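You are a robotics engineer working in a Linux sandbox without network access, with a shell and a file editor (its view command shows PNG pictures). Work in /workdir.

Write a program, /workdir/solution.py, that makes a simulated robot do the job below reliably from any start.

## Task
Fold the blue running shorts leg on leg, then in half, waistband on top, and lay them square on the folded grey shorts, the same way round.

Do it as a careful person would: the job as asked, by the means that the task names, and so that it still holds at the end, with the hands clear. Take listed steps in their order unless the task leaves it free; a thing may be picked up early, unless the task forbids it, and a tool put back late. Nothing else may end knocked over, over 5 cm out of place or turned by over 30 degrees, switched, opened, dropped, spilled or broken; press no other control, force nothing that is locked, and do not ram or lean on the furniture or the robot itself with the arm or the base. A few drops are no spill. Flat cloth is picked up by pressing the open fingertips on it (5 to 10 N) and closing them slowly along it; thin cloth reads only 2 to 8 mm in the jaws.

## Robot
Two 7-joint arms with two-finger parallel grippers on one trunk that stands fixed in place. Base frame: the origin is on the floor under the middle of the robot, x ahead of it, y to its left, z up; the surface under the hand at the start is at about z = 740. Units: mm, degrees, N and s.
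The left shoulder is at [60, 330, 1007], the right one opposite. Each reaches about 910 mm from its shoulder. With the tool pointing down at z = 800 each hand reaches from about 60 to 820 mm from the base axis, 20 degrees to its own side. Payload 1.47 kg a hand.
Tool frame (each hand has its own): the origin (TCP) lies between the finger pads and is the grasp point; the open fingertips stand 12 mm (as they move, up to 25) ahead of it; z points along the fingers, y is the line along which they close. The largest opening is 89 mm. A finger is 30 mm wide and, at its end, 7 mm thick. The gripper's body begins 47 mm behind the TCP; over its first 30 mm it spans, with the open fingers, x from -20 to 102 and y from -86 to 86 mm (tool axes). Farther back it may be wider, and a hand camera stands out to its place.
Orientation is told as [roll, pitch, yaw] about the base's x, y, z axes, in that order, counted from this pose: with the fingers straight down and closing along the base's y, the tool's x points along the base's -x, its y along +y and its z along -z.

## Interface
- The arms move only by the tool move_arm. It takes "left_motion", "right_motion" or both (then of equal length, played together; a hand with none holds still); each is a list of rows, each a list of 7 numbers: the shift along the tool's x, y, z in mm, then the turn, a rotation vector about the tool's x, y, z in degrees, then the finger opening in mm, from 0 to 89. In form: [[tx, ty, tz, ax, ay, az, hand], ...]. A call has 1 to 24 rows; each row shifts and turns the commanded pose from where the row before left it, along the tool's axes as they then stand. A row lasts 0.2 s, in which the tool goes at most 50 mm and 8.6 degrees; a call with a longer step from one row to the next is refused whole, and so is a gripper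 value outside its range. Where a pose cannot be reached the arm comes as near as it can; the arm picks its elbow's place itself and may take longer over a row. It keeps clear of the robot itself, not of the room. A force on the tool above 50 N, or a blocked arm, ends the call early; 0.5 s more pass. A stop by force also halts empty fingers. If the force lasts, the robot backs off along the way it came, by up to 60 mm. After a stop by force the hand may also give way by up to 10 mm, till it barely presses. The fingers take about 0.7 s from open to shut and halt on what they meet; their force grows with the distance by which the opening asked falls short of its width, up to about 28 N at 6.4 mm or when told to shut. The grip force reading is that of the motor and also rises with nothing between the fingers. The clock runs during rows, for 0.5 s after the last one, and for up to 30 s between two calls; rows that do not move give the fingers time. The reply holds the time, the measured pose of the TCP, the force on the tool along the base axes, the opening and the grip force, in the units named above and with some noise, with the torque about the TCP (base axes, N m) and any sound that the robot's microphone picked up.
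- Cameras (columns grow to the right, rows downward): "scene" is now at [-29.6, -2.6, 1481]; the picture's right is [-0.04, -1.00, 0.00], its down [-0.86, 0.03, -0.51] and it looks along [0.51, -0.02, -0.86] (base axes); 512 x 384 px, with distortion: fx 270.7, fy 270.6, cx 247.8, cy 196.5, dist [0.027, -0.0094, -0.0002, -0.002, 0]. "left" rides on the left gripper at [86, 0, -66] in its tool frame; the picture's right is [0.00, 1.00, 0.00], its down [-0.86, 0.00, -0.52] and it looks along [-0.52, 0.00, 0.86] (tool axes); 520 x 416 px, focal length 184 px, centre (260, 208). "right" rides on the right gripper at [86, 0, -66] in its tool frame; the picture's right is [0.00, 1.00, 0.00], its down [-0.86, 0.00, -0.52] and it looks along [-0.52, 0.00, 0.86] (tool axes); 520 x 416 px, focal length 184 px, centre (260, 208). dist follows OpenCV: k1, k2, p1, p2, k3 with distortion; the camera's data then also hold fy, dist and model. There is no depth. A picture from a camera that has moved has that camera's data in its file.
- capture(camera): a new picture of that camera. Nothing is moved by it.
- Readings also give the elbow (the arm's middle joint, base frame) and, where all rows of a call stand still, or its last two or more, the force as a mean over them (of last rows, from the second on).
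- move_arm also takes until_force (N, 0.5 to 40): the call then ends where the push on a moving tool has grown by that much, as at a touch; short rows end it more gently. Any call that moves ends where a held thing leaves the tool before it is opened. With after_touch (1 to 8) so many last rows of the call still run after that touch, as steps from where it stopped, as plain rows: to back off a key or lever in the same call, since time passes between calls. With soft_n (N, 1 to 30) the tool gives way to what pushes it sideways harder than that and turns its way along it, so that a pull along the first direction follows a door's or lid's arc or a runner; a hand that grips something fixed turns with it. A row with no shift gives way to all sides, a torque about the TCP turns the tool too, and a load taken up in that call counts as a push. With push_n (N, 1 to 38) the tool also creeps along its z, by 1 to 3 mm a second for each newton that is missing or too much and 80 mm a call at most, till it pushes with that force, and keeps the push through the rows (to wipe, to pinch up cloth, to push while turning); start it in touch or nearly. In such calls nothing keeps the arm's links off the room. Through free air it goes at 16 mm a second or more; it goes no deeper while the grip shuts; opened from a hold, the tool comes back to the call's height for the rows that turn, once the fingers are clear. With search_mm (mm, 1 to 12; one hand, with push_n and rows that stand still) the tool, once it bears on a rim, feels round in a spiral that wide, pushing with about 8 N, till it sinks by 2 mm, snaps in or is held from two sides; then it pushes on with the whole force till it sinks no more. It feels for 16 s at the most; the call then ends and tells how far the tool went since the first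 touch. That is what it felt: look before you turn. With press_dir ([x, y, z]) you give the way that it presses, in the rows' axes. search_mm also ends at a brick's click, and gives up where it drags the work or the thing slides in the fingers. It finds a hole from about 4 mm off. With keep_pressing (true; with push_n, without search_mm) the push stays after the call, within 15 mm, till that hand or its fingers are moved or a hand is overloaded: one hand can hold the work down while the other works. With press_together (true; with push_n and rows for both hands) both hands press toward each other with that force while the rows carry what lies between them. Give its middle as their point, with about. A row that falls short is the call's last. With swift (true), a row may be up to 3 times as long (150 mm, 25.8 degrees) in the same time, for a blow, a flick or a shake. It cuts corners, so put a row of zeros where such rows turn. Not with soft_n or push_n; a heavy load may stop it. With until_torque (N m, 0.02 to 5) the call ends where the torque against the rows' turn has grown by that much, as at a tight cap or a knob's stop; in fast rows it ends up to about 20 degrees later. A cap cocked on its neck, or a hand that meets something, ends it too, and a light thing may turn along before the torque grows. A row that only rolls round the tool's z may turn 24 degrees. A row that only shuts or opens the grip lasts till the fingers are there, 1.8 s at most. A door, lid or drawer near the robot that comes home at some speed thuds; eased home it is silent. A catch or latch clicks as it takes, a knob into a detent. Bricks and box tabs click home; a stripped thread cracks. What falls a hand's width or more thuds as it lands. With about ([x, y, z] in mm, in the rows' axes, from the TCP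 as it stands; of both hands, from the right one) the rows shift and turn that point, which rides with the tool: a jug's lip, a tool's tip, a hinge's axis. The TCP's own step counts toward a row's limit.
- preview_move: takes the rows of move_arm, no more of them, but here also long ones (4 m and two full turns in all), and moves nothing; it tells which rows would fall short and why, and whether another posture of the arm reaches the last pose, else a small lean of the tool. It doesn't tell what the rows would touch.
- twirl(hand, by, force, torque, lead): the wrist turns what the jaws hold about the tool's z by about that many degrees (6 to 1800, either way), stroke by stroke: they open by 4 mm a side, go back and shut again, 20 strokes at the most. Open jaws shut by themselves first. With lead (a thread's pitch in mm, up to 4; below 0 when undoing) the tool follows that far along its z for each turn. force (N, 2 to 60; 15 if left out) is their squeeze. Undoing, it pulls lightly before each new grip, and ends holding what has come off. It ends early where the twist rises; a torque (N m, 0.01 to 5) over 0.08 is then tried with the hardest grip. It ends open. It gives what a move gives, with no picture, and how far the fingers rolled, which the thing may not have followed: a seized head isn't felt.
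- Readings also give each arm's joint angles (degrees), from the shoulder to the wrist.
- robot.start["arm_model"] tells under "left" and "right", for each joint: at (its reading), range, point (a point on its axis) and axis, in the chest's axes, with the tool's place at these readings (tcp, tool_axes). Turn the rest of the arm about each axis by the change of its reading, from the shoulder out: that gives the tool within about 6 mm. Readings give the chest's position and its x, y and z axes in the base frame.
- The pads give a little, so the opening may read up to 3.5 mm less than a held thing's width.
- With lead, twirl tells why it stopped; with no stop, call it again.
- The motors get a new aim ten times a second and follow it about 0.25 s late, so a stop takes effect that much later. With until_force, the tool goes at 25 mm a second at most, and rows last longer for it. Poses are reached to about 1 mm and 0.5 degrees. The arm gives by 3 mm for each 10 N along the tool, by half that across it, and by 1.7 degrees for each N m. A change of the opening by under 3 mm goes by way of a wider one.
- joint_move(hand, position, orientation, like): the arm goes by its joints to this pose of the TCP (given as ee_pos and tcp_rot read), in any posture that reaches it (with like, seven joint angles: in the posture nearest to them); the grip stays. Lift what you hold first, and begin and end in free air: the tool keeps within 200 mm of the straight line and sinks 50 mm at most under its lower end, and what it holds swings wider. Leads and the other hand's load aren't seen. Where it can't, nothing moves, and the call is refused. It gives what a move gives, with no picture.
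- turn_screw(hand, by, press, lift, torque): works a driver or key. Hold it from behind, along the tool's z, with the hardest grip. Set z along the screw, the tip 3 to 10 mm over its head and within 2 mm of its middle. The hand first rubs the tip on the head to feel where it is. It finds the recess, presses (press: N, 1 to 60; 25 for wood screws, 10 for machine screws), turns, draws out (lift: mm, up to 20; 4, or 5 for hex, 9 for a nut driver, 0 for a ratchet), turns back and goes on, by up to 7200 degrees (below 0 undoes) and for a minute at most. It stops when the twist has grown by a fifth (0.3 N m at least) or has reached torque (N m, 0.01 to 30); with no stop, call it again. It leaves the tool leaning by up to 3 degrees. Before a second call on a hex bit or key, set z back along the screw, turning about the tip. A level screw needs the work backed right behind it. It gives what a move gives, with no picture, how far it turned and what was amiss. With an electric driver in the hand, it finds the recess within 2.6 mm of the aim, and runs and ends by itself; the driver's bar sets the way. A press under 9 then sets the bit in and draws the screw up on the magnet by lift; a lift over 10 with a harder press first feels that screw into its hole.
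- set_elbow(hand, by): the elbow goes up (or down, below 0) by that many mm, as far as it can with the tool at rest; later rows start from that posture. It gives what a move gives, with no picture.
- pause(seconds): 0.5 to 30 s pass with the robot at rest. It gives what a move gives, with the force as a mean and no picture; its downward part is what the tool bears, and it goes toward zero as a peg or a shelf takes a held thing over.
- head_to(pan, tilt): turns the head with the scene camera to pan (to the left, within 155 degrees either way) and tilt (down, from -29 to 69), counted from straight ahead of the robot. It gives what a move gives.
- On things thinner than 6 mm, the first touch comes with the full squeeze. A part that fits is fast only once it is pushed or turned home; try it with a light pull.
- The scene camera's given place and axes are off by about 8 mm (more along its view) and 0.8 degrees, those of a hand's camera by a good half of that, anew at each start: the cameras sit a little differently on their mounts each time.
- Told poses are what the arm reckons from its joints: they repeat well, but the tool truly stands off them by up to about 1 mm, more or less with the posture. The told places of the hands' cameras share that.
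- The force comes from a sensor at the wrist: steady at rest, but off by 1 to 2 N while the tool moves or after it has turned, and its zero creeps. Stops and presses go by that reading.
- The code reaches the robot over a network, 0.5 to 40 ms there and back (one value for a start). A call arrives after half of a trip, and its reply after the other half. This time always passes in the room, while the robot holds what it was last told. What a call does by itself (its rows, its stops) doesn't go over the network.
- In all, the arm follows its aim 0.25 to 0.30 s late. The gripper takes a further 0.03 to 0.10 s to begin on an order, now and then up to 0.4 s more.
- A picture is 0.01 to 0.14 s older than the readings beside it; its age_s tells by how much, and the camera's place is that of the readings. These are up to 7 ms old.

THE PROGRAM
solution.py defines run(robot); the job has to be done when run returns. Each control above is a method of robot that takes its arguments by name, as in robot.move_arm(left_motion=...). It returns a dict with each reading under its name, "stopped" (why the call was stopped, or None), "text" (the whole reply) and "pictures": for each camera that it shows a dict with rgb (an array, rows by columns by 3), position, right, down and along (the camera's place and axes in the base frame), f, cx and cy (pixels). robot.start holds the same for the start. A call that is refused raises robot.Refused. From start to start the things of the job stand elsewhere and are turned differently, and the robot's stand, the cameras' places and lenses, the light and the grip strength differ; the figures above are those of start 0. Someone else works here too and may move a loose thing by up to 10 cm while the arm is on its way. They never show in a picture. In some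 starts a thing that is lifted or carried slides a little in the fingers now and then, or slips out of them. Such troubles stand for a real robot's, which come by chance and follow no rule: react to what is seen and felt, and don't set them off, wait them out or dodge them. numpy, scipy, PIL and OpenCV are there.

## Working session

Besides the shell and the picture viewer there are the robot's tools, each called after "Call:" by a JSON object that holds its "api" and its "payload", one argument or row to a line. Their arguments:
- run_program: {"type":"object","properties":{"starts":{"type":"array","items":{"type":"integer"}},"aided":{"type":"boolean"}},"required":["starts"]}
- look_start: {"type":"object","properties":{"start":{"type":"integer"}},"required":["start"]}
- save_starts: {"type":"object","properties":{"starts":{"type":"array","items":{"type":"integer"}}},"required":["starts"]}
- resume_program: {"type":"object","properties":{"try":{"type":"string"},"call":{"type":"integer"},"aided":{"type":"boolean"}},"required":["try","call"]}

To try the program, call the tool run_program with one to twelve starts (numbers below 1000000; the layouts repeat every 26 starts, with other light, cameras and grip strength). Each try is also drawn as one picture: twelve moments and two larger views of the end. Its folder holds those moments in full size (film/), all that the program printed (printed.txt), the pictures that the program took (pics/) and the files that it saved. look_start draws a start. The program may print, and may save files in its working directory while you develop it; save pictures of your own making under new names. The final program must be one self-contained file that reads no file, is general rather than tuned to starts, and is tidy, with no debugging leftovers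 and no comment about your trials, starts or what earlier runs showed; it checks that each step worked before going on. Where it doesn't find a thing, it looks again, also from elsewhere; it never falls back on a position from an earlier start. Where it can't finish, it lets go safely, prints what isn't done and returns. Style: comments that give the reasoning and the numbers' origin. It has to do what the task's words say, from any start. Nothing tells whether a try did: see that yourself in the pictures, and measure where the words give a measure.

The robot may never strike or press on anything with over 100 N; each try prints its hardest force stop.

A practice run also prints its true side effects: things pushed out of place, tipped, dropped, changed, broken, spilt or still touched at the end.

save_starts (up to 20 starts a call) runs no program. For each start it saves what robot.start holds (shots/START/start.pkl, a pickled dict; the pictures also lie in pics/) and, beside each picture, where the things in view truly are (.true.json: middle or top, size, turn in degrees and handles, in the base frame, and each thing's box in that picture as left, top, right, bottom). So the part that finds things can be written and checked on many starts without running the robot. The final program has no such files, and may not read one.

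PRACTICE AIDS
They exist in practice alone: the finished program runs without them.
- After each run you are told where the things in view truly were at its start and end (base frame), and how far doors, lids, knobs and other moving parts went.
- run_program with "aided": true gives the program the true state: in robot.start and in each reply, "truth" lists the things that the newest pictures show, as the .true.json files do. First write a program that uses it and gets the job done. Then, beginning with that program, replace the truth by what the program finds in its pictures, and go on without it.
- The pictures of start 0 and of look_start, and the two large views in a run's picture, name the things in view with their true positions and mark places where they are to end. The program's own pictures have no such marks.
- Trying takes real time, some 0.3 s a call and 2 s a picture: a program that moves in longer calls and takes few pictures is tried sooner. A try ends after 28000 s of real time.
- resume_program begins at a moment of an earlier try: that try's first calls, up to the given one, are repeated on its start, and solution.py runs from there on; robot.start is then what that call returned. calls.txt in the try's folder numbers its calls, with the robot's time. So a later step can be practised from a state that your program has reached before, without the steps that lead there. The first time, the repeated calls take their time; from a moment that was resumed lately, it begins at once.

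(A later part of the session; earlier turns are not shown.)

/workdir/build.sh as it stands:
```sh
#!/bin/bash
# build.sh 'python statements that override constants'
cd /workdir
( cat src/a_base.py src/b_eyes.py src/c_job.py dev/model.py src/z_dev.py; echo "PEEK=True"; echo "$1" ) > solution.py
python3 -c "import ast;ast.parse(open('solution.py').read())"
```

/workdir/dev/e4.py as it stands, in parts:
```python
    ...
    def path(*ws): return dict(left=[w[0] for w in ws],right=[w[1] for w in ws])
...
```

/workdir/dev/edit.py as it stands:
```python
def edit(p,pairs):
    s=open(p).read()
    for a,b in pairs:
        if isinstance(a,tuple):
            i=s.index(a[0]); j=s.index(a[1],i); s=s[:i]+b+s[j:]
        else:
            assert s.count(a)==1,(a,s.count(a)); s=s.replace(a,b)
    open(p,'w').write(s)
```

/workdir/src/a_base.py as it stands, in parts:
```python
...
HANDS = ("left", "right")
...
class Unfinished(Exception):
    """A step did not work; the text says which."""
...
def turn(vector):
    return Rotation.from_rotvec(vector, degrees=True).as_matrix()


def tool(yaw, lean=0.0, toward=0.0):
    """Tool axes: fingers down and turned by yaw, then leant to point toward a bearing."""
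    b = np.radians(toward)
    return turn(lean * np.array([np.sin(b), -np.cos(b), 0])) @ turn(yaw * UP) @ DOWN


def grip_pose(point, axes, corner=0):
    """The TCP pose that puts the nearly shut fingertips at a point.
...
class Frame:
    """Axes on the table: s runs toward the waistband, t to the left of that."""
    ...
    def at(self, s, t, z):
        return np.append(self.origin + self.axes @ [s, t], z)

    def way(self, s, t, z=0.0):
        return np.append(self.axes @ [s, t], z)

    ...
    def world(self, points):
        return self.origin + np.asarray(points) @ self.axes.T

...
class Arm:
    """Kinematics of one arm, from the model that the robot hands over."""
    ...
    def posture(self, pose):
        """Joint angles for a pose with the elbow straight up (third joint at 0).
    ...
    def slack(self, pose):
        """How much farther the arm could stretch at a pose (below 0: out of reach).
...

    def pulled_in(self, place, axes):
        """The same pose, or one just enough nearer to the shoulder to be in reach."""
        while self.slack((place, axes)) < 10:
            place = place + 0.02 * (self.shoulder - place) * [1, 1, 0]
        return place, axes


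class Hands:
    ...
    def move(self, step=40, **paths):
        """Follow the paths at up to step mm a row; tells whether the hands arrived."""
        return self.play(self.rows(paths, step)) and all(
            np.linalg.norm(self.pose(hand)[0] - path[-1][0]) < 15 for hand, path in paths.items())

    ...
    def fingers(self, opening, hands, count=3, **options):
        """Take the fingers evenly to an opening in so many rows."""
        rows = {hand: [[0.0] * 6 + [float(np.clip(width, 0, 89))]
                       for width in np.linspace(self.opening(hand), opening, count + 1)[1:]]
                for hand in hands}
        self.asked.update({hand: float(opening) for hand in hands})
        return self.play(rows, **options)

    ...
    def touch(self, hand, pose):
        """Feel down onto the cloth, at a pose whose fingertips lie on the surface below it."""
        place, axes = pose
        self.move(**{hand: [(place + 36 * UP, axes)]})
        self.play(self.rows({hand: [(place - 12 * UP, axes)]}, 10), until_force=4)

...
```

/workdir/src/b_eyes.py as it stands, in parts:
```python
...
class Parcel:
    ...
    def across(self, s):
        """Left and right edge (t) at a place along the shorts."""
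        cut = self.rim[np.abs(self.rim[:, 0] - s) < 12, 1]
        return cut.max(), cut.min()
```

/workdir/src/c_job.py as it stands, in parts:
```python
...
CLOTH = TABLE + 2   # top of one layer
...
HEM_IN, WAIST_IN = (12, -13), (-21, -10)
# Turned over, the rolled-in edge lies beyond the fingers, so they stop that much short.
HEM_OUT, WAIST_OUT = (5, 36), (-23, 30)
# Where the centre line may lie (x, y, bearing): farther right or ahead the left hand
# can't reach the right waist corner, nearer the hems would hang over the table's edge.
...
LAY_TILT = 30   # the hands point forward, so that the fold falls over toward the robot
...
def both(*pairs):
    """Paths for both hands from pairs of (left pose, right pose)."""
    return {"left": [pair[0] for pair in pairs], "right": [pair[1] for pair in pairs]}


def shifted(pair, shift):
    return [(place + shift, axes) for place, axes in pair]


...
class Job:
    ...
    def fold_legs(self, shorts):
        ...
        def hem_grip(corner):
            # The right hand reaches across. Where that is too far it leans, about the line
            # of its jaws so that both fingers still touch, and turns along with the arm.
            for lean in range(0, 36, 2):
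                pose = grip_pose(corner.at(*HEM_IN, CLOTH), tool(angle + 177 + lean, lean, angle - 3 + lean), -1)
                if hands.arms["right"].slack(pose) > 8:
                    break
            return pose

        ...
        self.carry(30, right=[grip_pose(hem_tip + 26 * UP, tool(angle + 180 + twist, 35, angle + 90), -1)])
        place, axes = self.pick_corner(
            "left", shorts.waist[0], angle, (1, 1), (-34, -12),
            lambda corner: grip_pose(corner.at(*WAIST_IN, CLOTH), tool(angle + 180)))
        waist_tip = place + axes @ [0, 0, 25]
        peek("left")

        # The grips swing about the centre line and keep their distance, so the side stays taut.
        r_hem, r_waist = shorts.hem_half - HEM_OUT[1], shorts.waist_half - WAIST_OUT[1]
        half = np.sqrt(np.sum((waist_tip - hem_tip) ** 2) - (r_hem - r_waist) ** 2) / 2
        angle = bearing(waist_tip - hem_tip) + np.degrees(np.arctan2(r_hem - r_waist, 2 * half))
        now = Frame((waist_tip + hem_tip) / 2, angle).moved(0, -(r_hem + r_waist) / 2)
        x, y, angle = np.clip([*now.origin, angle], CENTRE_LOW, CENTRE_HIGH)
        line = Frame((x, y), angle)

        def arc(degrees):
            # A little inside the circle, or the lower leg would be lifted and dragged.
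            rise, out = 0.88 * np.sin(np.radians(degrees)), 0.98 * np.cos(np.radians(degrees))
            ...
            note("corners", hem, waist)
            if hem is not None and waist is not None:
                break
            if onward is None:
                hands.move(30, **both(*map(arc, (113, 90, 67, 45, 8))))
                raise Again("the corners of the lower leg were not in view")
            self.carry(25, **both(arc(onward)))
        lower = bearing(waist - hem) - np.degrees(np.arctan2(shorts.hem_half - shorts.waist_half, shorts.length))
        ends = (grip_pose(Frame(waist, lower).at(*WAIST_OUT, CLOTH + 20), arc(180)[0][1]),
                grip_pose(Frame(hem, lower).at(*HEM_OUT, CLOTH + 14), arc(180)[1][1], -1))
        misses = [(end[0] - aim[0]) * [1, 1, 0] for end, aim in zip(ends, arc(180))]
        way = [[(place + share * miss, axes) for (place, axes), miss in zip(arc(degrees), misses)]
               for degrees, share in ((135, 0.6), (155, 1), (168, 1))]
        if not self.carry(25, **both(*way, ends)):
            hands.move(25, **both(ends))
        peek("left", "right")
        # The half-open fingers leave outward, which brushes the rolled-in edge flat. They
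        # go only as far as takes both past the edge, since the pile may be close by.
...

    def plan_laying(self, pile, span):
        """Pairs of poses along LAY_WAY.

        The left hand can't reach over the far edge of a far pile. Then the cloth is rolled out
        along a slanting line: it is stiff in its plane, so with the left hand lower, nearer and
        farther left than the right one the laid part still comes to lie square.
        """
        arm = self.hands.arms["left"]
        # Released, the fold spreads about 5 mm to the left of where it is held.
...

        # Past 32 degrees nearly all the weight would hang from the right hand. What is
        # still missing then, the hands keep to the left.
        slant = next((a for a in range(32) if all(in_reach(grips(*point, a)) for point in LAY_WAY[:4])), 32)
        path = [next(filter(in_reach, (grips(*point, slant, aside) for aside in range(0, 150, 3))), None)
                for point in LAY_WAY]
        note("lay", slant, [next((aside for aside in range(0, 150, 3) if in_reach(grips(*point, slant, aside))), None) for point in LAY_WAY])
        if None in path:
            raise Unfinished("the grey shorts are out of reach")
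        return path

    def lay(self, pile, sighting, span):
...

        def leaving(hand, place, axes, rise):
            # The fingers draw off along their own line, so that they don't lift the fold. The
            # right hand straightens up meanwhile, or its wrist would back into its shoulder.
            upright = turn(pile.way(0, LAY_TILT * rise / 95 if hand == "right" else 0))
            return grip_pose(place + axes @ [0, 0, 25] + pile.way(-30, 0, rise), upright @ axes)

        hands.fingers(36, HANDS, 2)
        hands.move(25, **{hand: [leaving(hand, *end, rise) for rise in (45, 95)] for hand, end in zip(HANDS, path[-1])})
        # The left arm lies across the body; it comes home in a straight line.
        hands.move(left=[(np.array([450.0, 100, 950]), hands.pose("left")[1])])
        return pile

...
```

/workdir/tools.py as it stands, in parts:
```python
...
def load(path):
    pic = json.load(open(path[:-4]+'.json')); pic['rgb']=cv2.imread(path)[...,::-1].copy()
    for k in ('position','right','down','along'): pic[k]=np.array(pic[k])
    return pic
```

View /workdir/pics/m.png

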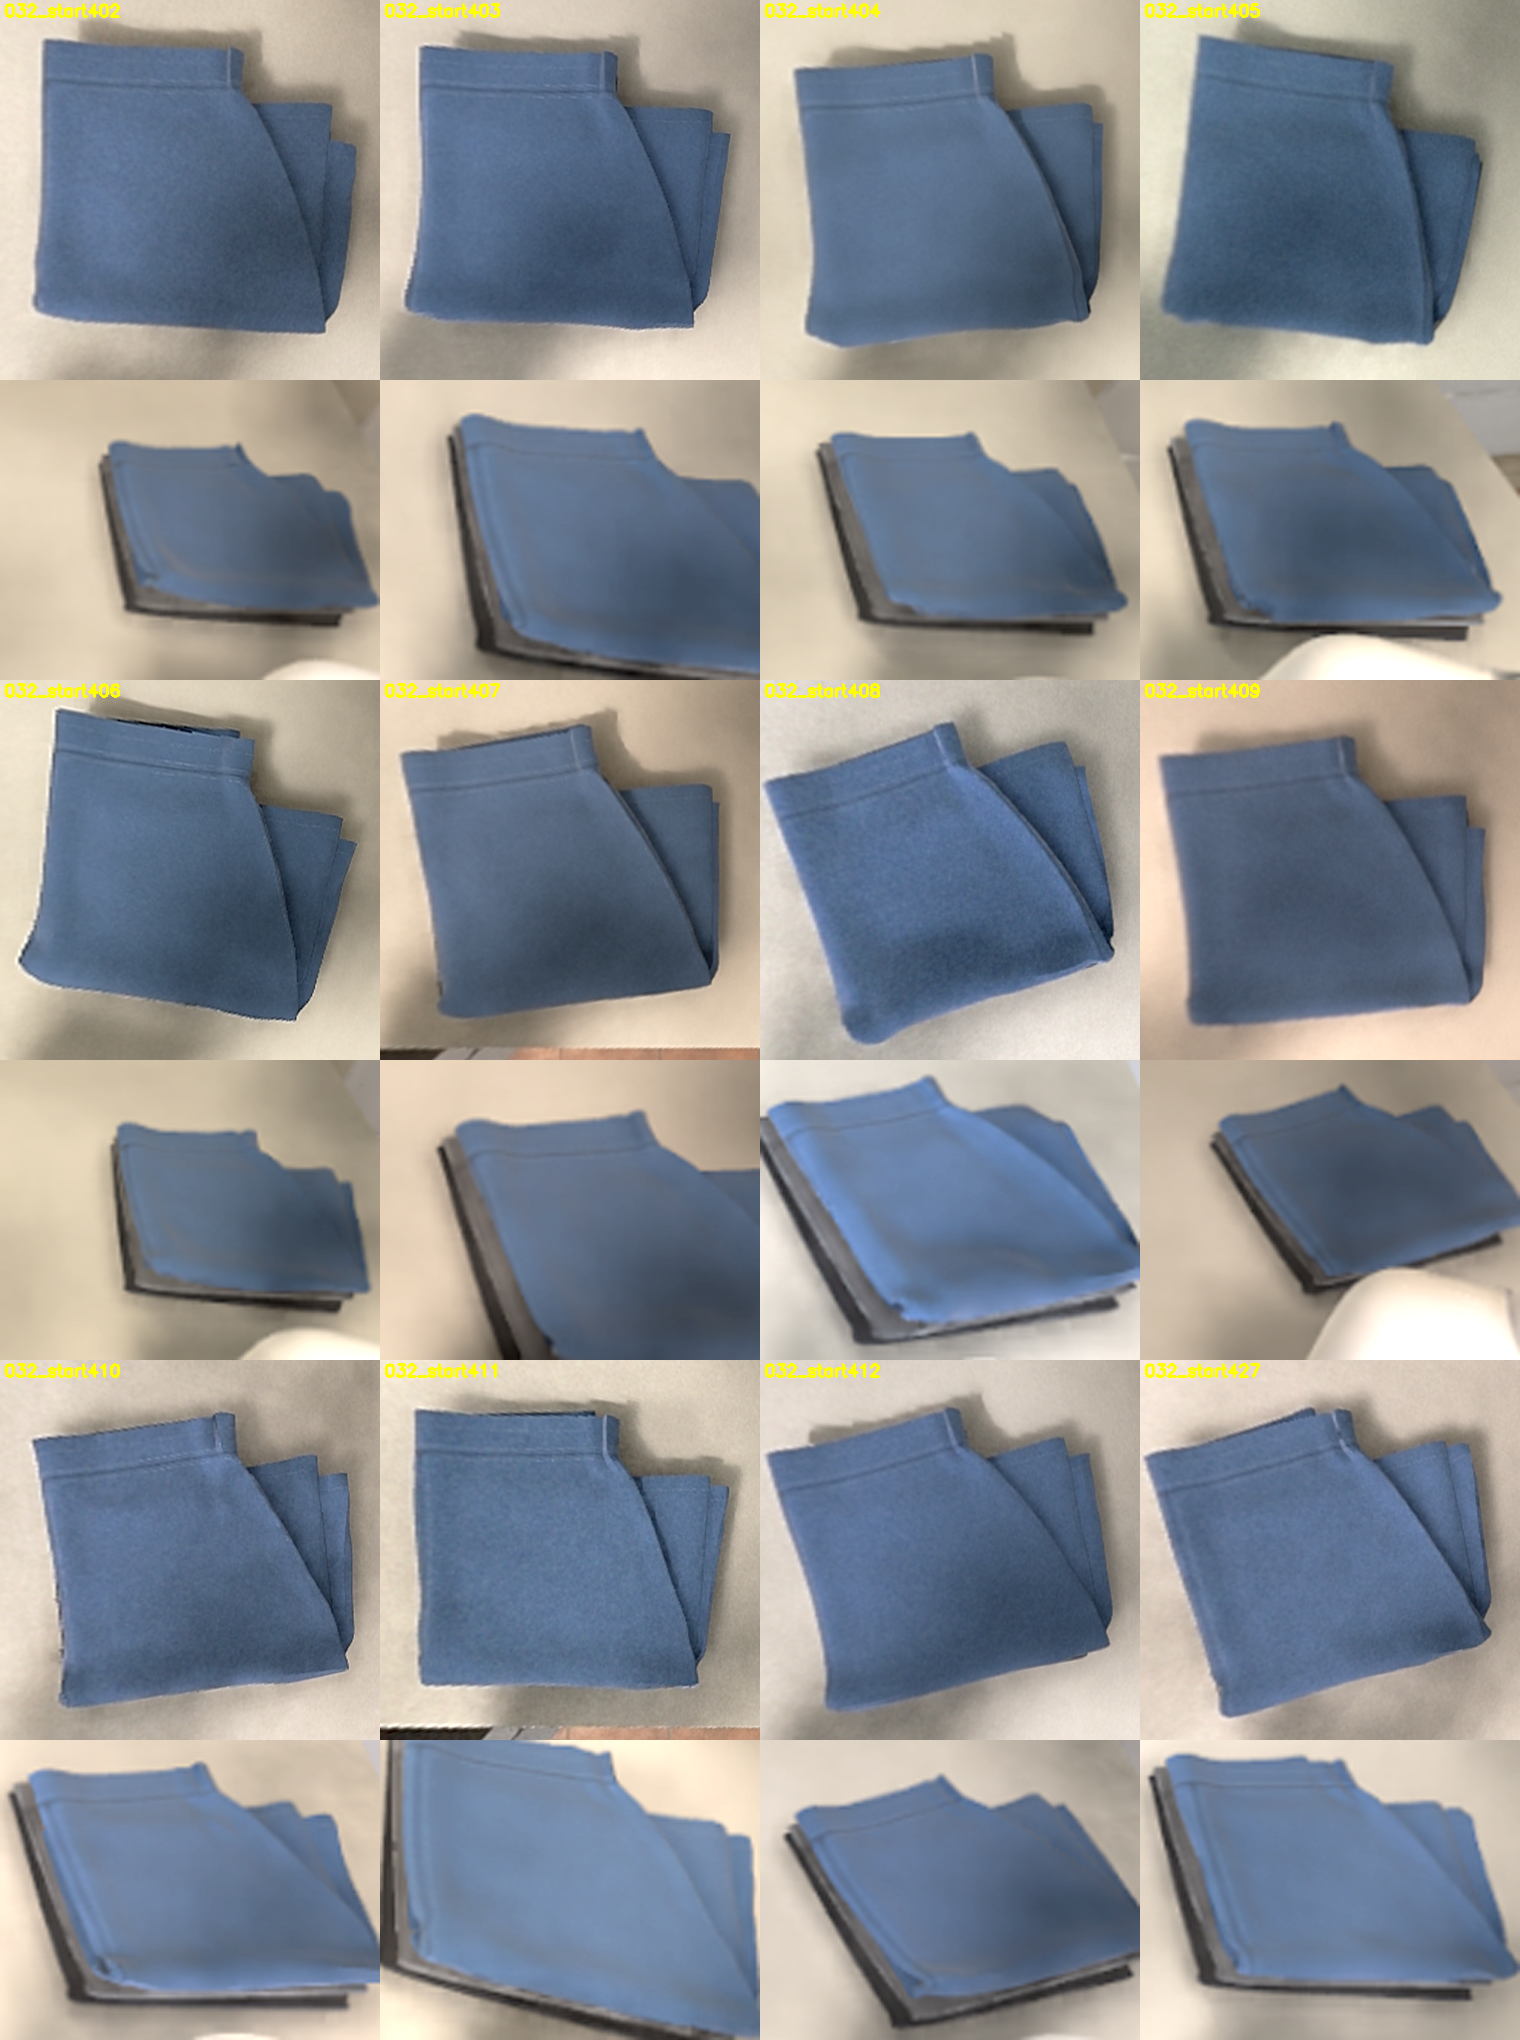

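```bash
cd /workdir; sed -n 8,62p runs/032_start411/log.txt | grep -v '^ *[TG] ' | cut -c1-420 | head -42; grep -E 'push_n|until' runs/030_start266/log.txt | cut -c1-300 | tail -8
```

```text
6 capture scene 1s
7 joint_move  2s t 12.8 r [252, 320, 940] [0, 0, -178] F[-0.7, -0.4, 0.4] o88.9 q[73, 47, 1, 53, -1, 80, 72]
8 move_arm  1s t 13.9 r [252, 319, 860] [0, 0, -178] F[-0.2, -0.8, 0.3] o88.9 q[72, 48, 2, 64, -1, 68, 72]
9 move_arm  1s t 15.5 r [252, 319, 860] [0, 0, -178] F[-0.6, -0.9, 0.3] o40.2 q[73, 48, 2, 64, -1, 68, 72]
10 capture right 2s
## corner right [270. 400.] [257.5 417.6]
11 move_arm  2s t 18.1 r [274, 407, 808] [0, 24, -157] F[-0.8, -0.1, 0.1] o40.2 q[65, 71, 37, 43, -60, 66, 76]
12 move_arm  until_force=4 1s t 19.3 r [274, 406, 804] [0, 24, -157] F[0.0, -0.6, -0.6] o40.2 q[63, 73, 45, 43, -69, 69, 78] stops so far: 1 stopped in row 2 (left hand): the arm was blocked (arm near the other arm); the commanded pose is now the measured one
13 move_arm  push_n=7 2s t 21.0 r [274, 406, 798] [0, 24, -157] F[-0.1, -0.2, 0.1] o0.0 q[63, 74, 45, 43, -69, 68, 78] stops so far: 1
14 move_arm  1s t 22.6 r [273, 406, 798] [0, 24, -157] F[0.0, -0.2, 0.1] o40.2 q[63, 74, 45, 43, -69, 68, 78] stops so far: 1
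15 move_arm  1s t 23.5 r [272, 401, 854] [0, 24, -157] F[0.2, -0.1, 0.2] o40.2 q[62, 68, 46, 46, -66, 72, 77] right hand out of reach, approached as far as the arm can: row 2 (row 2: the arm would meet the other arm; short by 16.0 mm and 0.0 degrees) stops so far: 1
16 joint_move  1s t 25.6 r [236, 324, 940] [0, 0, -178] F[0.3, 0.0, -0.1] o40.2 q[75, 47, 1, 52, -1, 80, 73] stops so far: 1
17 move_arm  1s t 27.1 r [240, 338, 921] [0, 0, -179] F[-0.2, -0.6, 0.1] o40.2 q[74, 53, 1, 45, 0, 82, 74] stops so far: 1
18 move_arm  2s t 28.9 r [240, 337, 920] [0, 0, -178] F[-0.2, -0.1, 0.3] o40.2 q[74, 53, 1, 46, 0, 81, 74] stops so far: 1
19 capture right 1s
## corner right [257.5 417.6] [257.5 417.6]
20 move_arm  2s t 31.9 r [272, 407, 808] [0, 24, -157] F[0.1, -0.2, -0.5] o40.2 q[60, 77, 59, 44, -82, 74, 79] stops so far: 1
21 move_arm  until_force=4 1s t 32.6 r [273, 407, 807] [0, 24, -157] F[0.0, 0.0, 0.5] o40.2 q[59, 77, 59, 44, -82, 74, 79] right hand out of reach, approached as far as the arm can: row 1 (row 1: the arm would meet the other arm; short by 9.0 mm and 0.0 degrees) stops so far: 1
22 move_arm  push_n=7 2s t 34.5 r [273, 407, 803] [0, 24, -157] F[-0.1, -0.2, 0.0] o0.0 q[60, 78, 59, 42, -83, 74, 79] stops so far: 1
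23 move_arm  1s t 36.1 r [273, 407, 803] [0, 24, -157] F[0.1, 0.1, 0.0] o40.2 q[60, 78, 59, 42, -83, 74, 79] stops so far: 1
24 move_arm  1s t 37.2 r [272, 401, 854] [0, 24, -157] F[-0.4, 0.0, -0.1] o40.2 q[58, 72, 60, 46, -80, 77, 78] right hand out of reach, approached as far as the arm can: row 2 (row 2: the arm would meet the other arm; short by 17.0 mm and 0.0 degrees) stops so far: 1
25 joint_move  2s t 39.5 r [236, 324, 941] [0, 0, -178] F[-0.2, -0.3, 0.2] o40.2 q[75, 47, 1, 52, -1, 80, 74] stops so far: 1
26 move_arm  1s t 40.8 r [240, 337, 859] [0, 0, -178] F[-0.2, 0.2, 0.0] o40.2 q[74, 53, 1, 55, -1, 72, 73] stops so far: 1
27 move_arm  1s t 41.7 r [240, 337, 859] [0, 0, -178] F[-0.1, -0.1, 0.3] o40.2 q[74, 53, 1, 55, -1, 72, 73] stops so far: 1
28 capture right 1s
## corner right [257.5 417.6] [256.5 417.6]
29 move_arm  2s t 44.3 r [273, 407, 807] [0, 22, -160] F[-0.5, -0.1, -0.3] o40.2 q[65, 75, 45, 37, -66, 71, 76] stops so far: 1
30 move_arm  until_force=4 1s t 45.0 r [273, 407, 806] [0, 22, -160] F[-0.2, 0.0, 0.0] o40.2 q[65, 75, 44, 38, -66, 71, 77] right hand out of reach, approached as far as the arm can: row 1 (row 1: the arm would meet the other arm; short by 8.0 mm and 0.0 degrees) stops so far: 1
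31 move_arm  push_n=7 2s t 47.6 r [273, 407, 792] [0, 22, -160] F[0.1, 0.6, 0.1] o0.0 q[63, 79, 55, 36, -77, 74, 78] stops so far: 1
32 move_arm  1s t 48.9 r [273, 407, 792] [0, 22, -160] F[0.2, 0.0, 0.4] o40.2 q[63, 79, 55, 36, -77, 74, 78] stops so far: 1
33 move_arm  1s t 50.3 l [480, 480, 1000] [0, 0, -180] F[0.0, -1.2, -0.2] o40.2 q[-24, -6, 4, 118, 0, 68, -20] r [273, 407, 792] [0, 22, -160] F[0.0, 0.2, 0.3] o40.2 q[63, 79, 55, 36, -77, 74, 78] stops so far: 1
34 joint_move  1s t 51.1 l [480, 480, 1000] [0, 0, -180] F[-0.1, -1.4, -0.2] o40.2 q[-24, -6, 4, 118, 0, 68, -20] stops so far: 1
35 move_arm  1s t 52.0 r [270, 395, 854] [0, 22, -160] F[0.0, -0.5, 0.1] o40.2 q[59, 70, 56, 46, -74, 77, 79] right hand out of reach, approached as far as the arm can: row 2 (row 2: the arm would meet the other arm; short by 12.0 mm and 0.0 degrees) stops so far: 1
36 joint_move  2s t 54.7 r [450, -500, 1070] [0, 0, 90] F[0.0, 0.1, 0.3] o40.2 q[-27, -10, 3, 111, 0, 79, 66] stops so far: 1
37 move_arm  1s t 56.0 l [480, 480, 1000] [0, 0, -180] F[0.0, -1.3, -0.3] o88.9 q[-24, -6, 4, 118, 0, 68, -20] r [450, -500, 1070] [0, 0, 90] F[0.2, 0.0, 0.2] o88.9 q[-27, -11, 3, 111, 0, 79, 66] stops so far: 1
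38 capture scene 1s
39 joint_move  3s t 59.6 r [252, 318, 941] [0, 0, -178] F[0.0, 0.1, 0.7] o88.9 q[73, 46, 1, 54, -1, 80, 72] stops so far: 1
40 move_arm  1s t 60.7 r [250, 318, 861] [0, 0, -178] F[0.6, 0.3, 0.9] o88.9 q[73, 48, 1, 64, -1, 68, 72] stops so far: 1
41 move_arm  1s t 62.9 r [250, 318, 859] [0, 0, -178] F[-0.1, 0.0, 0.4] o40.2 q[73, 48, 1, 65, -1, 67, 72] stops so far: 1
42 capture right 1s
## corner right [268. 398.] [256.4 416.6]
43 move_arm  3s t 65.4 r [272, 405, 807] [0, 22, -159] F[0.0, 0.0, -0.2] o40.2 q[65, 74, 43, 38, -64, 71, 76] stops so far: 1
59 move_arm  until_force=4 1s t 101.1 r [241, 398, 814] [0, 18, -158] F[0.1, 0.2, -0.1] o39.9 q[65, 70, 40, 44, -56, 70, 76] right hand out of reach, approached as far as the arm can: row 1 (row 1: the arm would meet the other arm; short by 9.0 mm and 1.0 degrees)
60 move_arm  push_n=7 3s t 103.7 r [241, 398, 800] [0, 18, -158] F[0.1, 0.2, -0.6] o0.0 q[63, 72, 47, 45, -64, 71, 78]
78 move_arm  until_force=4 1s t 120.0 r [242, 400, 811] [0, 18, -157] F[0.0, 0.3, 0.0] o39.9 q[63, 73, 49, 43, -66, 73, 77] right hand out of reach, approached as far as the arm can: row 1 (row 1: the arm would meet the other arm; short by 9.0 mm and 0.0 degrees)
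79 move_arm  push_n=7 3s t 122.5 r [242, 400, 800] [0, 18, -157] F[0.3, 0.7, 0.1] o0.0 q[62, 74, 53, 44, -70, 73, 78]
87 move_arm  until_force=4 1s t 131.9 r [242, 400, 816] [0, 18, -157] F[0.1, 0.2, -0.2] o39.9 q[63, 73, 52, 42, -68, 75, 77] right hand out of reach, approached as far as the arm can: row 1 (row 1: the arm would meet the other arm; short by 10.0 mm and 0.0 degrees)
88 move_arm  push_n=7 3s t 134.4 r [242, 401, 804] [0, 18, -158] F[-0.3, -0.3, 0.1] o0.0 q[62, 76, 56, 42, -73, 75, 78]
96 move_arm  until_force=4 1s t 145.2 r [241, 398, 811] [0, 17, -158] F[0.3, -0.1, 0.0] o39.9 q[64, 72, 46, 43, -62, 72, 77] right hand out of reach, approached as far as the arm can: row 1 (row 1: the arm would meet the other arm; short by 7.0 mm and 0.0 degrees)
97 move_arm  push_n=7 2s t 147.8 r [241, 399, 796] [0, 17, -158] F[-0.2, 0.4, 0.6] o0.0 q[62, 76, 54, 43, -71, 74, 78]
```

```bash
cd /workdir; cat > /tmp/h.py <<'EOF'
import pickle,glob
exec(open('src/a_base.py').read())
np.set_printoptions(precision=0,suppress=True)
st=pickle.load(open(sorted(glob.glob('shots/*/start.pkl'))[0],'rb')); A=Arm(st,'right'); L=Arm(st,'left')
for c in [(254,219),(254,319),(254,369),(256,417),(224,416),(254,450),(300,450),(200,369),(350,369)]:
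    for k,cap in ((1,99),(2,45),(3,45),(4,50)):
        angle=2
        for lean in range(0,36,1):
            tw=min(cap,k*lean)
            pose=grip_pose(Frame(c,angle).at(12,-13,742),tool(angle+177+tw,lean,angle-3+tw),-1)
            if A.slack(pose)>8: break
        w=pose[0]-247*pose[1][:,2]
        print(c,k,'lean',lean,'twist',tw,'wrist',w,'to shoulder',round(np.linalg.norm(w-L.shoulder)),A.posture(pose))
EOF
python3 /tmp/h.py; for s in 029_start294 032_start427 032_start404; do grep -E 'until_force' runs/$s/log.txt | head -1 | cut -c1-200; done; grep -h -E 'meet|blocked|out of reach' runs/029*/log.txt runs/032*/log.txt | grep -v 'r \[27' | cut -c1-330 | head -20
```

```text
(254, 219) 1 lean 0 twist 0 wrist [ 281.  206. 1014.] to shoulder 254 [ 68.  36.   0. 101.   0.  43.  69.]
(254, 219) 2 lean 0 twist 0 wrist [ 281.  206. 1014.] to shoulder 254 [ 68.  36.   0. 101.   0.  43.  69.]
(254, 219) 3 lean 0 twist 0 wrist [ 281.  206. 1014.] to shoulder 254 [ 68.  36.   0. 101.   0.  43.  69.]
(254, 219) 4 lean 0 twist 0 wrist [ 281.  206. 1014.] to shoulder 254 [ 68.  36.   0. 101.   0.  43.  69.]
(254, 319) 1 lean 0 twist 0 wrist [ 281.  306. 1014.] to shoulder 223 [71. 54. -0. 69.  0. 57. 72.]
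(254, 319) 2 lean 0 twist 0 wrist [ 281.  306. 1014.] to shoulder 223 [71. 54. -0. 69.  0. 57. 72.]
(254, 319) 3 lean 0 twist 0 wrist [ 281.  306. 1014.] to shoulder 223 [71. 54. -0. 69.  0. 57. 72.]
(254, 319) 4 lean 0 twist 0 wrist [ 281.  306. 1014.] to shoulder 223 [71. 54. -0. 69.  0. 57. 72.]
(254, 369) 1 lean 4 twist 4 wrist [ 262.  356. 1014.] to shoulder 204 [73. 69. -0. 42. -4. 68. 72.]
(254, 369) 2 lean 4 twist 8 wrist [ 262.  356. 1014.] to shoulder 204 [73. 69.  0. 42. -4. 67. 68.]
(254, 369) 3 lean 4 twist 12 wrist [ 263.  356. 1014.] to shoulder 204 [73. 69.  0. 43. -4. 67. 64.]
(254, 369) 4 lean 4 twist 16 wrist [ 263.  355. 1014.] to shoulder 204 [73. 69.  0. 43. -4. 66. 60.]
(256, 417) 1 lean 22 twist 22 wrist [ 186.  373. 1000.] to shoulder 134 [ 79.  72.  -0.  41. -22.  57.  68.]
(256, 417) 2 lean 18 twist 36 wrist [ 211.  364. 1005.] to shoulder 155 [ 77.  70.  -0.  44. -15.  53.  49.]
(256, 417) 3 lean 16 twist 45 wrist [ 225.  362. 1008.] to shoulder 168 [ 76.  70.   0.  43. -10.  53.  37.]
(256, 417) 4 lean 15 twist 50 wrist [ 232.  362. 1009.] to shoulder 175 [76. 71. -0. 42. -8. 54. 31.]
(224, 416) 1 lean 20 twist 20 wrist [ 162.  378. 1003.] to shoulder 113 [ 81.  71.  -0.  41. -20.  60.  71.]
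(224, 416) 2 lean 16 twist 32 wrist [ 185.  372. 1008.] to shoulder 132 [ 79.  70.  -0.  43. -14.  57.  55.]
(224, 416) 3 lean 14 twist 42 wrist [ 198.  370. 1010.] to shoulder 143 [ 78.  70.   0.  43. -10.  56.  42.]
(224, 416) 4 lean 13 twist 50 wrist [ 206.  368. 1010.] to shoulder 151 [78. 70. -0. 42. -7. 56. 32.]
(254, 450) 1 lean 31 twist 31 wrist [156. 374. 983.] to shoulder 108 [ 80.  74.  -0.  40. -31.  49.  67.]
(254, 450) 2 lean 25 twist 45 wrist [194. 367. 995.] to shoulder 139 [ 78.  73.   0.  41. -19.  46.  45.]
(254, 450) 3 lean 25 twist 45 wrist [194. 367. 995.] to shoulder 139 [ 78.  73.   0.  41. -19.  46.  45.]
(254, 450) 4 lean 24 twist 50 wrist [203. 364. 997.] to shoulder 147 [ 77.  73.  -0.  42. -16.  45.  37.]
(300, 450) 1 lean 33 twist 33 wrist [197. 366. 978.] to shoulder 145 [ 77.  75.  -0.  39. -32.  46.  63.]
(300, 450) 2 lean 28 twist 45 wrist [230. 358. 989.] to shoulder 173 [ 75.  75.  -0.  40. -21.  43.  43.]
(300, 450) 3 lean 28 twist 45 wrist [230. 358. 989.] to shoulder 173 [ 75.  75.  -0.  40. -21.  43.  43.]
(300, 450) 4 lean 27 twist 50 wrist [240. 354. 991.] to shoulder 183 [ 74.  74.   0.  41. -17.  41.  35.]
(200, 369) 1 lean 0 twist 0 wrist [ 227.  356. 1014.] to shoulder 170 [76. 64.  0. 50.  0. 65. 77.]
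(200, 369) 2 lean 0 twist 0 wrist [ 227.  356. 1014.] to shoulder 170 [76. 64.  0. 50.  0. 65. 77.]
(200, 369) 3 lean 0 twist 0 wrist [ 227.  356. 1014.] to shoulder 170 [76. 64.  0. 50.  0. 65. 77.]
(200, 369) 4 lean 0 twist 0 wrist [ 227.  356. 1014.] to shoulder 170 [76. 64.  0. 50.  0. 65. 77.]
(350, 369) 1 lean 16 twist 16 wrist [ 304.  341. 1008.] to shoulder 244 [ 69.  70.   0.  42. -15.  59.  61.]
(350, 369) 2 lean 13 twist 26 wrist [ 320.  337. 1010.] to shoulder 260 [ 68.  71.   0.  40. -10.  59.  48.]
(350, 369) 3 lean 12 twist 36 wrist [ 328.  332. 1011.] to shoulder 268 [68. 71. -0. 42. -8. 58. 36.]
(350, 369) 4 lean 12 twist 48 wrist [ 334.  326. 1011.] to shoulder 274 [67. 69. -0. 45. -5. 55. 23.]
12 move_arm  until_force=4 18s t 21.1 r [274, 407, 770] [0, 22, -159] F[0.1, 0.1, 1.7] o40.0 q[69, 76, 29, 37, -52, 64, 75] stopped in row 5 (right hand): the force on the tool changed by as much as w
12 move_arm  until_force=4 5s t 20.7 r [274, 404, 768] [0, 22, -159] F[0.2, 0.1, 1.0] o40.1 q[68, 74, 28, 41, -51, 62, 76] stopped in row 6 (right hand): the force on the tool changed by as much as wa
12 move_arm  until_force=4 6s t 19.7 r [283, 356, 768] [0, 4, -177] F[-0.4, 0.1, 1.0] o39.9 q[73, 69, 0, 42, -3, 68, 71] stopped in row 5 (right hand): the force on the tool changed by as much as was 
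61 move_arm  32s t 116.8 l [293, -456, 830] [-43, 43, 72] F[0.6, -0.3, -0.3] o9.9 q[101, 70, -40, 74, 15, -5, -4] r [349, -684, 822] [-30, 0, 104] F[0.7, 0.3, -0.5] o9.9 q[-12, 14, -49, 134, 62, 46, -33] left hand out of reach, approached as far as the arm can: row 6 (row 6: the arm would meet the other arm; short by 6.0 mm and 
62 move_arm  15s t 117.7 l [284, -458, 820] [-43, 43, 72] F[0.3, 0.3, -0.3] o9.9 q[102, 72, -41, 73, 16, -5, -3] r [336, -687, 810] [-30, 0, 104] F[1.3, 0.7, 0.1] o9.9 q[-12, 17, -51, 134, 65, 48, -37] left hand out of reach, approached as far as the arm can: row 2 (row 2: the arm would meet the other arm; short by 13.0 mm and 0
64 move_arm  7s t 120.0 l [284, -459, 821] [-43, 43, 72] F[0.0, -0.3, -0.3] o36.0 q[102, 72, -41, 73, 16, -5, -3] r [327, -690, 826] [-26, 0, 104] F[0.1, 0.2, -0.4] o36.0 q[-8, 13, -54, 135, 55, 45, -28] left hand out of reach, approached as far as the arm can: row 1 (row 1: the arm would meet the other arm; short by 17.0 mm and
63 move_arm  9s t 125.5 l [296, -385, 884] [-43, 43, 54] F[0.3, 0.4, 1.0] o36.0 q[59, 46, 24, 97, 32, -24, -78] r [291, -618, 882] [-8, 0, 87] F[-0.2, 0.2, 0.1] o35.6 q[-28, -17, -26, 150, -2, 40, 41] stops so far: 1 stopped in row 6 (left hand): the arm was blocked (arm near the other arm); the commanded pose is now the measure
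63 move_arm  16s t 118.1 l [258, -398, 848] [-43, 43, 65] F[-0.1, -0.3, -0.2] o36.4 q[95, 52, -16, 94, 37, -22, -47] r [290, -630, 857] [-16, 0, 98] F[0.5, -0.1, -0.2] o35.6 q[16, -41, -78, 149, -40, 42, 52] left hand out of reach, approached as far as the arm can: row 3 (row 3: the arm would meet the other arm; short by 10.0 mm
64 move_arm  8s t 124.2 l [298, -426, 837] [-43, 43, 75] F[0.2, -0.6, -0.3] o36.0 q[107, 67, -44, 83, 21, -6, -7] r [370, -643, 841] [-21, 0, 108] F[0.7, -0.5, 0.0] o36.0 q[-15, 4, -37, 139, 38, 37, -9] left hand out of reach, approached as far as the arm can: row 2 (row 2: the arm would meet the other arm; short by 6.0 mm and 0
63 move_arm  9s t 121.8 l [305, -404, 875] [-44, 43, 64] F[0.8, -0.3, 0.7] o36.0 q[86, 50, -10, 90, 35, -19, -54] r [341, -636, 873] [-11, 0, 97] F[-0.4, 0.3, 0.0] o36.0 q[-19, -7, -32, 143, 10, 38, 25] stops so far: 1 stopped in row 6 (left hand): the arm was blocked (arm near the other arm); the commanded pose is now the measu
```

```bash
cd /workdir; grep -E 'meet|blocked|out of reach' runs/029*/log.txt runs/032*/log.txt | grep -v 'r \[27' | cut -c1-16,26-45,46-250 | sed -E 's/F\[[^]]*\]//g'; echo; grep -n -A16 '## lay' runs/032_start405/log.txt | grep -v ' [TG] ' | sed -E 's/F\[[^]]*\]//g' | cut -c1-330
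```

```text
runs/029_start29:61 move_arm  32s t 116.8 l [293, -456, 830] [-43, 43, 72]  o9.9 q[101, 70, -40, 74, 15, -5, -4] r [349, -684, 822] [-30, 0, 104]  o9.9 q[-12, 14, -49, 134, 62, 46, -33] left hand out of rea
runs/029_start29:62 move_arm  15s t 117.7 l [284, -458, 820] [-43, 43, 72]  o9.9 q[102, 72, -41, 73, 16, -5, -3] r [336, -687, 810] [-30, 0, 104]  o9.9 q[-12, 17, -51, 134, 65, 48, -37] left hand out of reach
runs/029_start29:64 move_arm  7s t 120.0 l [284, -459, 821] [-43, 43, 72]  o36.0 q[102, 72, -41, 73, 16, -5, -3] r [327, -690, 826] [-26, 0, 104]  o36.0 q[-8, 13, -54, 135, 55, 45, -28] left hand out of rea
runs/032_start40:63 move_arm  9s t 125.5 l [296, -385, 884] [-43, 43, 54]  o36.0 q[59, 46, 24, 97, 32, -24, -78] r [291, -618, 882] [-8, 0, 87]  o35.6 q[-28, -17, -26, 150, -2, 40, 41] stops so far: 1 stopped
runs/032_start40:63 move_arm  16s t 118.1 l [258, -398, 848] [-43, 43, 65]  o36.4 q[95, 52, -16, 94, 37, -22, -47] r [290, -630, 857] [-16, 0, 98]  o35.6 q[16, -41, -78, 149, -40, 42, 52] left hand out of
runs/032_start40:64 move_arm  8s t 124.2 l [298, -426, 837] [-43, 43, 75]  o36.0 q[107, 67, -44, 83, 21, -6, -7] r [370, -643, 841] [-21, 0, 108]  o36.0 q[-15, 4, -37, 139, 38, 37, -9] left hand out of reac
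runs/032_start41:63 move_arm  9s t 121.8 l [305, -404, 875] [-44, 43, 64]  o36.0 q[86, 50, -10, 90, 35, -19, -54] r [341, -636, 873] [-11, 0, 97]  o36.0 q[-19, -7, -32, 143, 10, 38, 25] stops so far: 1 stopp

87:## lay 17 [0, 0, 0, 0, 0, 0, 0]
88-58 move_arm  46s t 103.6 l [582, -399, 1067] [-48, 62, 62]  o8.3 q[54, 66, 4, 33, 43, 14, -71] r [621, -606, 1131] [-22, 17, 100]  o9.6 q[-5, 9, -24, 90, 5, 54, 48] 
90-59 capture scene 1s 
92-## follow 0.98 0.98 [0. 0.] 0.0
93-60 move_arm  41s t 108.3 l [440, -427, 895] [-44, 50, 56]  o7.5 q[52, 63, 29, 62, 53, -8, -109] r [439, -646, 916] [-27, 6, 90]  o9.1 q[-11, -5, -31, 139, 28, 23, 23] 
95-61 move_arm  28s t 110.8 l [344, -426, 811] [-43, 43, 51]  o7.5 q[51, 68, 40, 72, 44, -20, -114] r [318, -644, 810] [-30, 0, 83]  o9.6 q[-11, 0, -43, 151, 72, 23, -23] 
97-62 move_arm  10s t 112.2 l [344, -426, 812] [-43, 43, 51]  o35.6 q[51, 68, 40, 72, 44, -20, -114] r [318, -644, 810] [-30, 0, 83]  o35.6 q[-11, 0, -43, 151, 73, 23, -24] 
99-63 move_arm  10s t 114.1 l [313, -421, 906] [-43, 43, 50]  o35.6 q[60, 51, 26, 78, 65, -14, -116] r [300, -642, 909] [0, 0, 83]  o35.6 q[-29, -11, -22, 138, -6, 53, 49] 
101-64 move_arm  2s t 117.4 l [449, 99, 950] [-43, 43, 50]  o35.6 q[-88, 47, 106, 153, 26, 12, -124]
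102-65 joint_move  3s t 120.6 l [480, 480, 1000] [0, 0, -180]  o35.6 q[-22, -6, 2, 118, 0, 68, -20]
103-66 move_arm  1s t 121.3 r [300, -641, 940] [0, 0, 83]  o35.6 q[-29, -14, -22, 135, -6, 58, 50]
```

```bash
cd /workdir; grep -l -E 'meet|blocked' runs/02[3-9]*/log.txt runs/032*/log.txt | tr '\n' ' '; for s in 029_start291 032_start407 032_start408; do echo; echo $s; grep -A16 '## lay' runs/$s/log.txt | grep -v -E ' [TG] |capture|follow' | sed -E 's/F\[[^]]*\]//g; s/(left|right) hand out of reach, approached as far as the arm can://; s/move_arm +[0-9]+s//' | cut -c1-270; done
```

```text
runs/023_start138/log.txt runs/023_start151/log.txt runs/024_start264/log.txt runs/029_start291/log.txt runs/032_start403/log.txt runs/032_start407/log.txt runs/032_start408/log.txt runs/032_start410/log.txt runs/032_start411/log.txt 
029_start291
## lay 0 [0, 0, 0, 0, 0, 0, 0]
58  t 110.6 l [521, -397, 1076] [-43, 43, 72]  o9.9 q[63, 51, -10, 53, 6, 19, -34] r [581, -624, 1073] [-30, 0, 104]  o9.9 q[-6, 10, -35, 97, 34, 60, 23] 
60  t 114.5 l [369, -437, 895] [-44, 43, 72]  o9.9 q[90, 60, -32, 75, 9, -4, -13] r [429, -663, 894] [-30, 0, 104]  o9.9 q[-14, 6, -37, 129, 48, 43, -10] 
61  t 116.8 l [293, -456, 830] [-43, 43, 72]  o9.9 q[101, 70, -40, 74, 15, -5, -4] r [349, -684, 822] [-30, 0, 104]  o9.9 q[-12, 14, -49, 134, 62, 46, -33]  row 6 (row 6: the arm would meet the other arm; short by 6.0 mm and 0.0 degrees) 
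62  t 117.7 l [284, -458, 820] [-43, 43, 72]  o9.9 q[102, 72, -41, 73, 16, -5, -3] r [336, -687, 810] [-30, 0, 104]  o9.9 q[-12, 17, -51, 134, 65, 48, -37]  row 2 (row 2: the arm would meet the other arm; short by 13.0 mm and 0.0 degrees) 
63  t 119.1 l [284, -458, 821] [-43, 43, 72]  o36.0 q[102, 72, -41, 73, 15, -5, -3] r [335, -688, 810] [-30, 0, 104]  o36.0 q[-13, 17, -51, 134, 65, 48, -37] 
64  t 120.0 l [284, -459, 821] [-43, 43, 72]  o36.0 q[102, 72, -41, 73, 16, -5, -3] r [327, -690, 826] [-26, 0, 104]  o36.0 q[-8, 13, -54, 135, 55, 45, -28]  row 1 (row 1: the arm would meet the other arm; short by 17.0 mm and 0.0 degrees) 
65  t 123.5 l [448, 100, 952] [-43, 43, 72]  o36.0 q[54, 0, -52, 153, -72, -45, -6] 

032_start407
## lay 0 [0, 0, 0, 0, 0, 0, 0]
58  t 106.0 l [532, -362, 1081] [-44, 43, 64]  o6.4 q[54, 43, 3, 65, 15, 14, -55] r [564, -592, 1080] [-30, 0, 97]  o7.6 q[4, 0, -38, 108, 25, 51, 37] 
60  t 109.9 l [377, -382, 896] [-43, 43, 65]  o6.4 q[74, 47, -5, 92, 21, -17, -49] r [408, -612, 893] [-30, 0, 98]  o7.6 q[5, -10, -50, 144, 35, 28, 7] 
61  t 112.8 l [282, -394, 812] [-43, 43, 65]  o6.4 q[88, 56, -11, 92, 31, -25, -46] r [314, -625, 810] [-30, 0, 97]  o7.6 q[11, -3, -68, 151, 59, 29, -27] 
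62  t 114.2 l [282, -394, 812] [-43, 43, 65]  o36.4 q[88, 56, -11, 92, 31, -24, -46] r [314, -625, 810] [-30, 0, 97]  o35.6 q[10, -3, -68, 151, 59, 29, -27] 
63  t 118.1 l [258, -398, 848] [-43, 43, 65]  o36.4 q[95, 52, -16, 94, 37, -22, -47] r [290, -630, 857] [-16, 0, 98]  o35.6 q[16, -41, -78, 149, -40, 42, 52]  row 3 (row 3: the arm would meet the other arm; short by 10.0 mm and 0.0 degrees) 
64  t 121.5 l [451, 100, 949] [-43, 43, 65]  o36.4 q[14, 6, -14, 146, -81, -50, -3]
65 joint_move  3s t 124.5 l [480, 480, 1000] [0, 0, -180]  o36.4 q[-14, -6, -5, 118, 0, 68, -19]
66  t 125.7 r [290, -629, 940] [-16, 0, 98]  o35.6 q[10, -48, -62, 143, -34, 57, 53]
67 joint_move  1s t 127.7 r [450, -500, 1070] [0, 0, 90]  o35.6 q[-23, -10, 0, 111, 0, 79, 66]

032_start408
## lay 0 [0, 0, 0, 0, 0, 0, 0]
59  t 115.4 l [557, -341, 1082] [-43, 43, 75]  o6.7 q[60, 43, -9, 66, 6, 13, -36] r [627, -559, 1078] [-30, 0, 108]  o10.8 q[-3, 11, -28, 95, 32, 58, 29] 
61  t 119.0 l [405, -392, 895] [-43, 43, 76]  o6.7 q[90, 55, -32, 85, 12, -9, -16] r [477, -608, 894] [-30, 0, 108]  o10.8 q[-11, 4, -31, 130, 47, 39, -5] 
62  t 121.8 l [315, -421, 812] [-43, 43, 75]  o6.7 q[104, 70, -42, 81, 22, -9, -6] r [386, -637, 809] [-30, 0, 108]  o10.8 q[-19, 11, -33, 138, 62, 39, -31] 
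63  t 123.2 l [314, -421, 811] [-43, 43, 75]  o36.0 q[104, 70, -42, 81, 22, -9, -6] r [386, -637, 809] [-30, 0, 108]  o36.0 q[-19, 11, -33, 137, 62, 40, -31] 
64  t 124.2 l [298, -426, 837] [-43, 43, 75]  o36.0 q[107, 67, -44, 83, 21, -6, -7] r [370, -643, 841] [-21, 0, 108]  o36.0 q[-15, 4, -37, 139, 38, 37, -9]  row 2 (row 2: the arm would meet the other arm; short by 6.0 mm and 0.0 degrees) 
65  t 128.4 l [450, 100, 949] [-43, 43, 75]  o36.0 q[56, -2, -52, 156, -64, -42, -11] 
```

```bash
cd /workdir; python3 - <<'EOF'
import sys; sys.path.insert(0,'dev')
from edit import edit
edit('src/a_base.py',[("""    def pulled_in(self""",'''    def crowded(self, pose):
        """Whether the wrist comes too near the other shoulder: the robot stops it at about 135 mm."""
        return np.linalg.norm(pose[0] - 247 * pose[1][:, 2] - self.shoulder * [1, -1, 1]) < 155

    def pulled_in(self''')])
edit('src/c_job.py',[
("""# Turned over, the rolled-in edge lies beyond the fingers, so they stop that much short.
HEM_OUT, WAIST_OUT = (5, 36), (-23, 30)
""","""# Turned over, the grips go to the same spots on the lower leg (a little apart, to keep
# the side taut), but short by the 22 mm of gathered cloth that lie beyond the fingers.
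HEM_OUT, WAIST_OUT, GATHERED = (5, 14), (-23, 8), 22
"""),
("""            # The right hand reaches across. Where that is too far it leans, about the line
            # of its jaws so that both fingers still touch, and turns along with the arm.
            for lean in range(0, 36, 2):
                pose = grip_pose(corner.at(*HEM_IN, CLOTH), tool(angle + 177 + lean, lean, angle - 3 + lean), -1)
""","""            # The right hand reaches across. Where that is too far it leans, about the line
            # of its jaws so that both fingers still touch. It also turns, at most till the
            # jaws point at the corner, or its wrist would lean into the left shoulder.
            for lean in range(36):
                ahead = angle - 3 + min(2.5 * lean, 48)
                pose = grip_pose(corner.at(*HEM_IN, CLOTH), tool(ahead + 180, lean, ahead), -1)
"""),
("""        r_hem, r_waist = shorts.hem_half - HEM_OUT[1], shorts.waist_half - WAIST_OUT[1]
""","""        hem_out = HEM_OUT + Frame((0, 0), -twist).world((0, GATHERED))
        waist_out = np.add(WAIST_OUT, (0, GATHERED))
        r_hem, r_waist = shorts.hem_half - hem_out[1], shorts.waist_half - waist_out[1]
"""),
("at(*WAIST_OUT,","at(*waist_out,"),("at(*HEM_OUT,","at(*hem_out,"),
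("""            raise Unfinished("the grey shorts are out of reach")
        return path
""","""            raise Unfinished("the grey shorts are out of reach")
        return [(self.eased(left, pile), right) for left, right in path]
"""),
("""    def plan_laying(self""",'''    def eased(self, pose, pile):
        """A pose of the left hand, with no more tilt than keeps its wrist off the right shoulder."""
        tips = pose[0] + pose[1] @ [0, 0, 25]
        options = [grip_pose(tips, turn(pile.way(0, back)) @ pose[1]) for back in range(LAY_TILT + 1)]
        return next((option for option in options if not self.hands.arms["left"].crowded(option)), options[-1])

    def plan_laying(self'''),
(("        def leaving(hand, place","        # The left arm lies across"),'''        def leaving(rise):
            # The fingers draw off along their own line, so that they don't lift the fold. The
            # right hand straightens up meanwhile, or its wrist would back into its shoulder.
            left, (place, axes) = shifted(path[-1], pile.way(-30, 0, rise))
            upright = turn(pile.way(0, LAY_TILT * rise / 95))
            return self.eased(left, pile), grip_pose(place + axes @ [0, 0, 25], upright @ axes)

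        hands.fingers(36, HANDS, 2)
        hands.move(25, **both(leaving(45), leaving(95)))
'''),
])
EOF
sed -n '/def lay(/,/return pile/p' src/c_job.py; ./build.sh 'PEEK=False; LOUD=()'
```

```text
    def lay(self, pile, sighting, span):
        """Lay the hanging shorts on the pile; gives the pile's frame as last seen."""
        hands = self.hands
        before, seen = sighting
        for _ in range(3):
            path = self.plan_laying(pile, span)
            if not self.carry(30, **both(path[0])):
                raise Unfinished("the cross fold slipped out of the fingers")
            # The pile may have been moved meanwhile. The scene camera's own error
            # drops out between two of its pictures.
            view = self.eyes.look("scene")
            now = follow_pile(before, seen, view)
            if now is seen:
                break
            pile = pile.moved(*seen.local(now.origin), now.angle - seen.angle)
            before, seen = view, now
        # From here on the cloth bears on the pile, so even after a slip it is best laid on.
        if not (self.carry(25, **both(*path[1:5])) and self.carry(20, **both(*path[5:]))):
            hands.move(20, **both(path[-1]))
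        peek("left", "right")

        def leaving(rise):
            # The fingers draw off along their own line, so that they don't lift the fold. The
            # right hand straightens up meanwhile, or its wrist would back into its shoulder.
            left, (place, axes) = shifted(path[-1], pile.way(-30, 0, rise))
            upright = turn(pile.way(0, LAY_TILT * rise / 95))
            return self.eased(left, pile), grip_pose(place + axes @ [0, 0, 25], upright @ axes)

        hands.fingers(36, HANDS, 2)
        hands.move(25, **both(leaving(45), leaving(95)))
        # The left arm lies across the body; it comes home in a straight line.
        hands.move(left=[(np.array([450.0, 100, 950]), hands.pose("left")[1])])
        return pile
```

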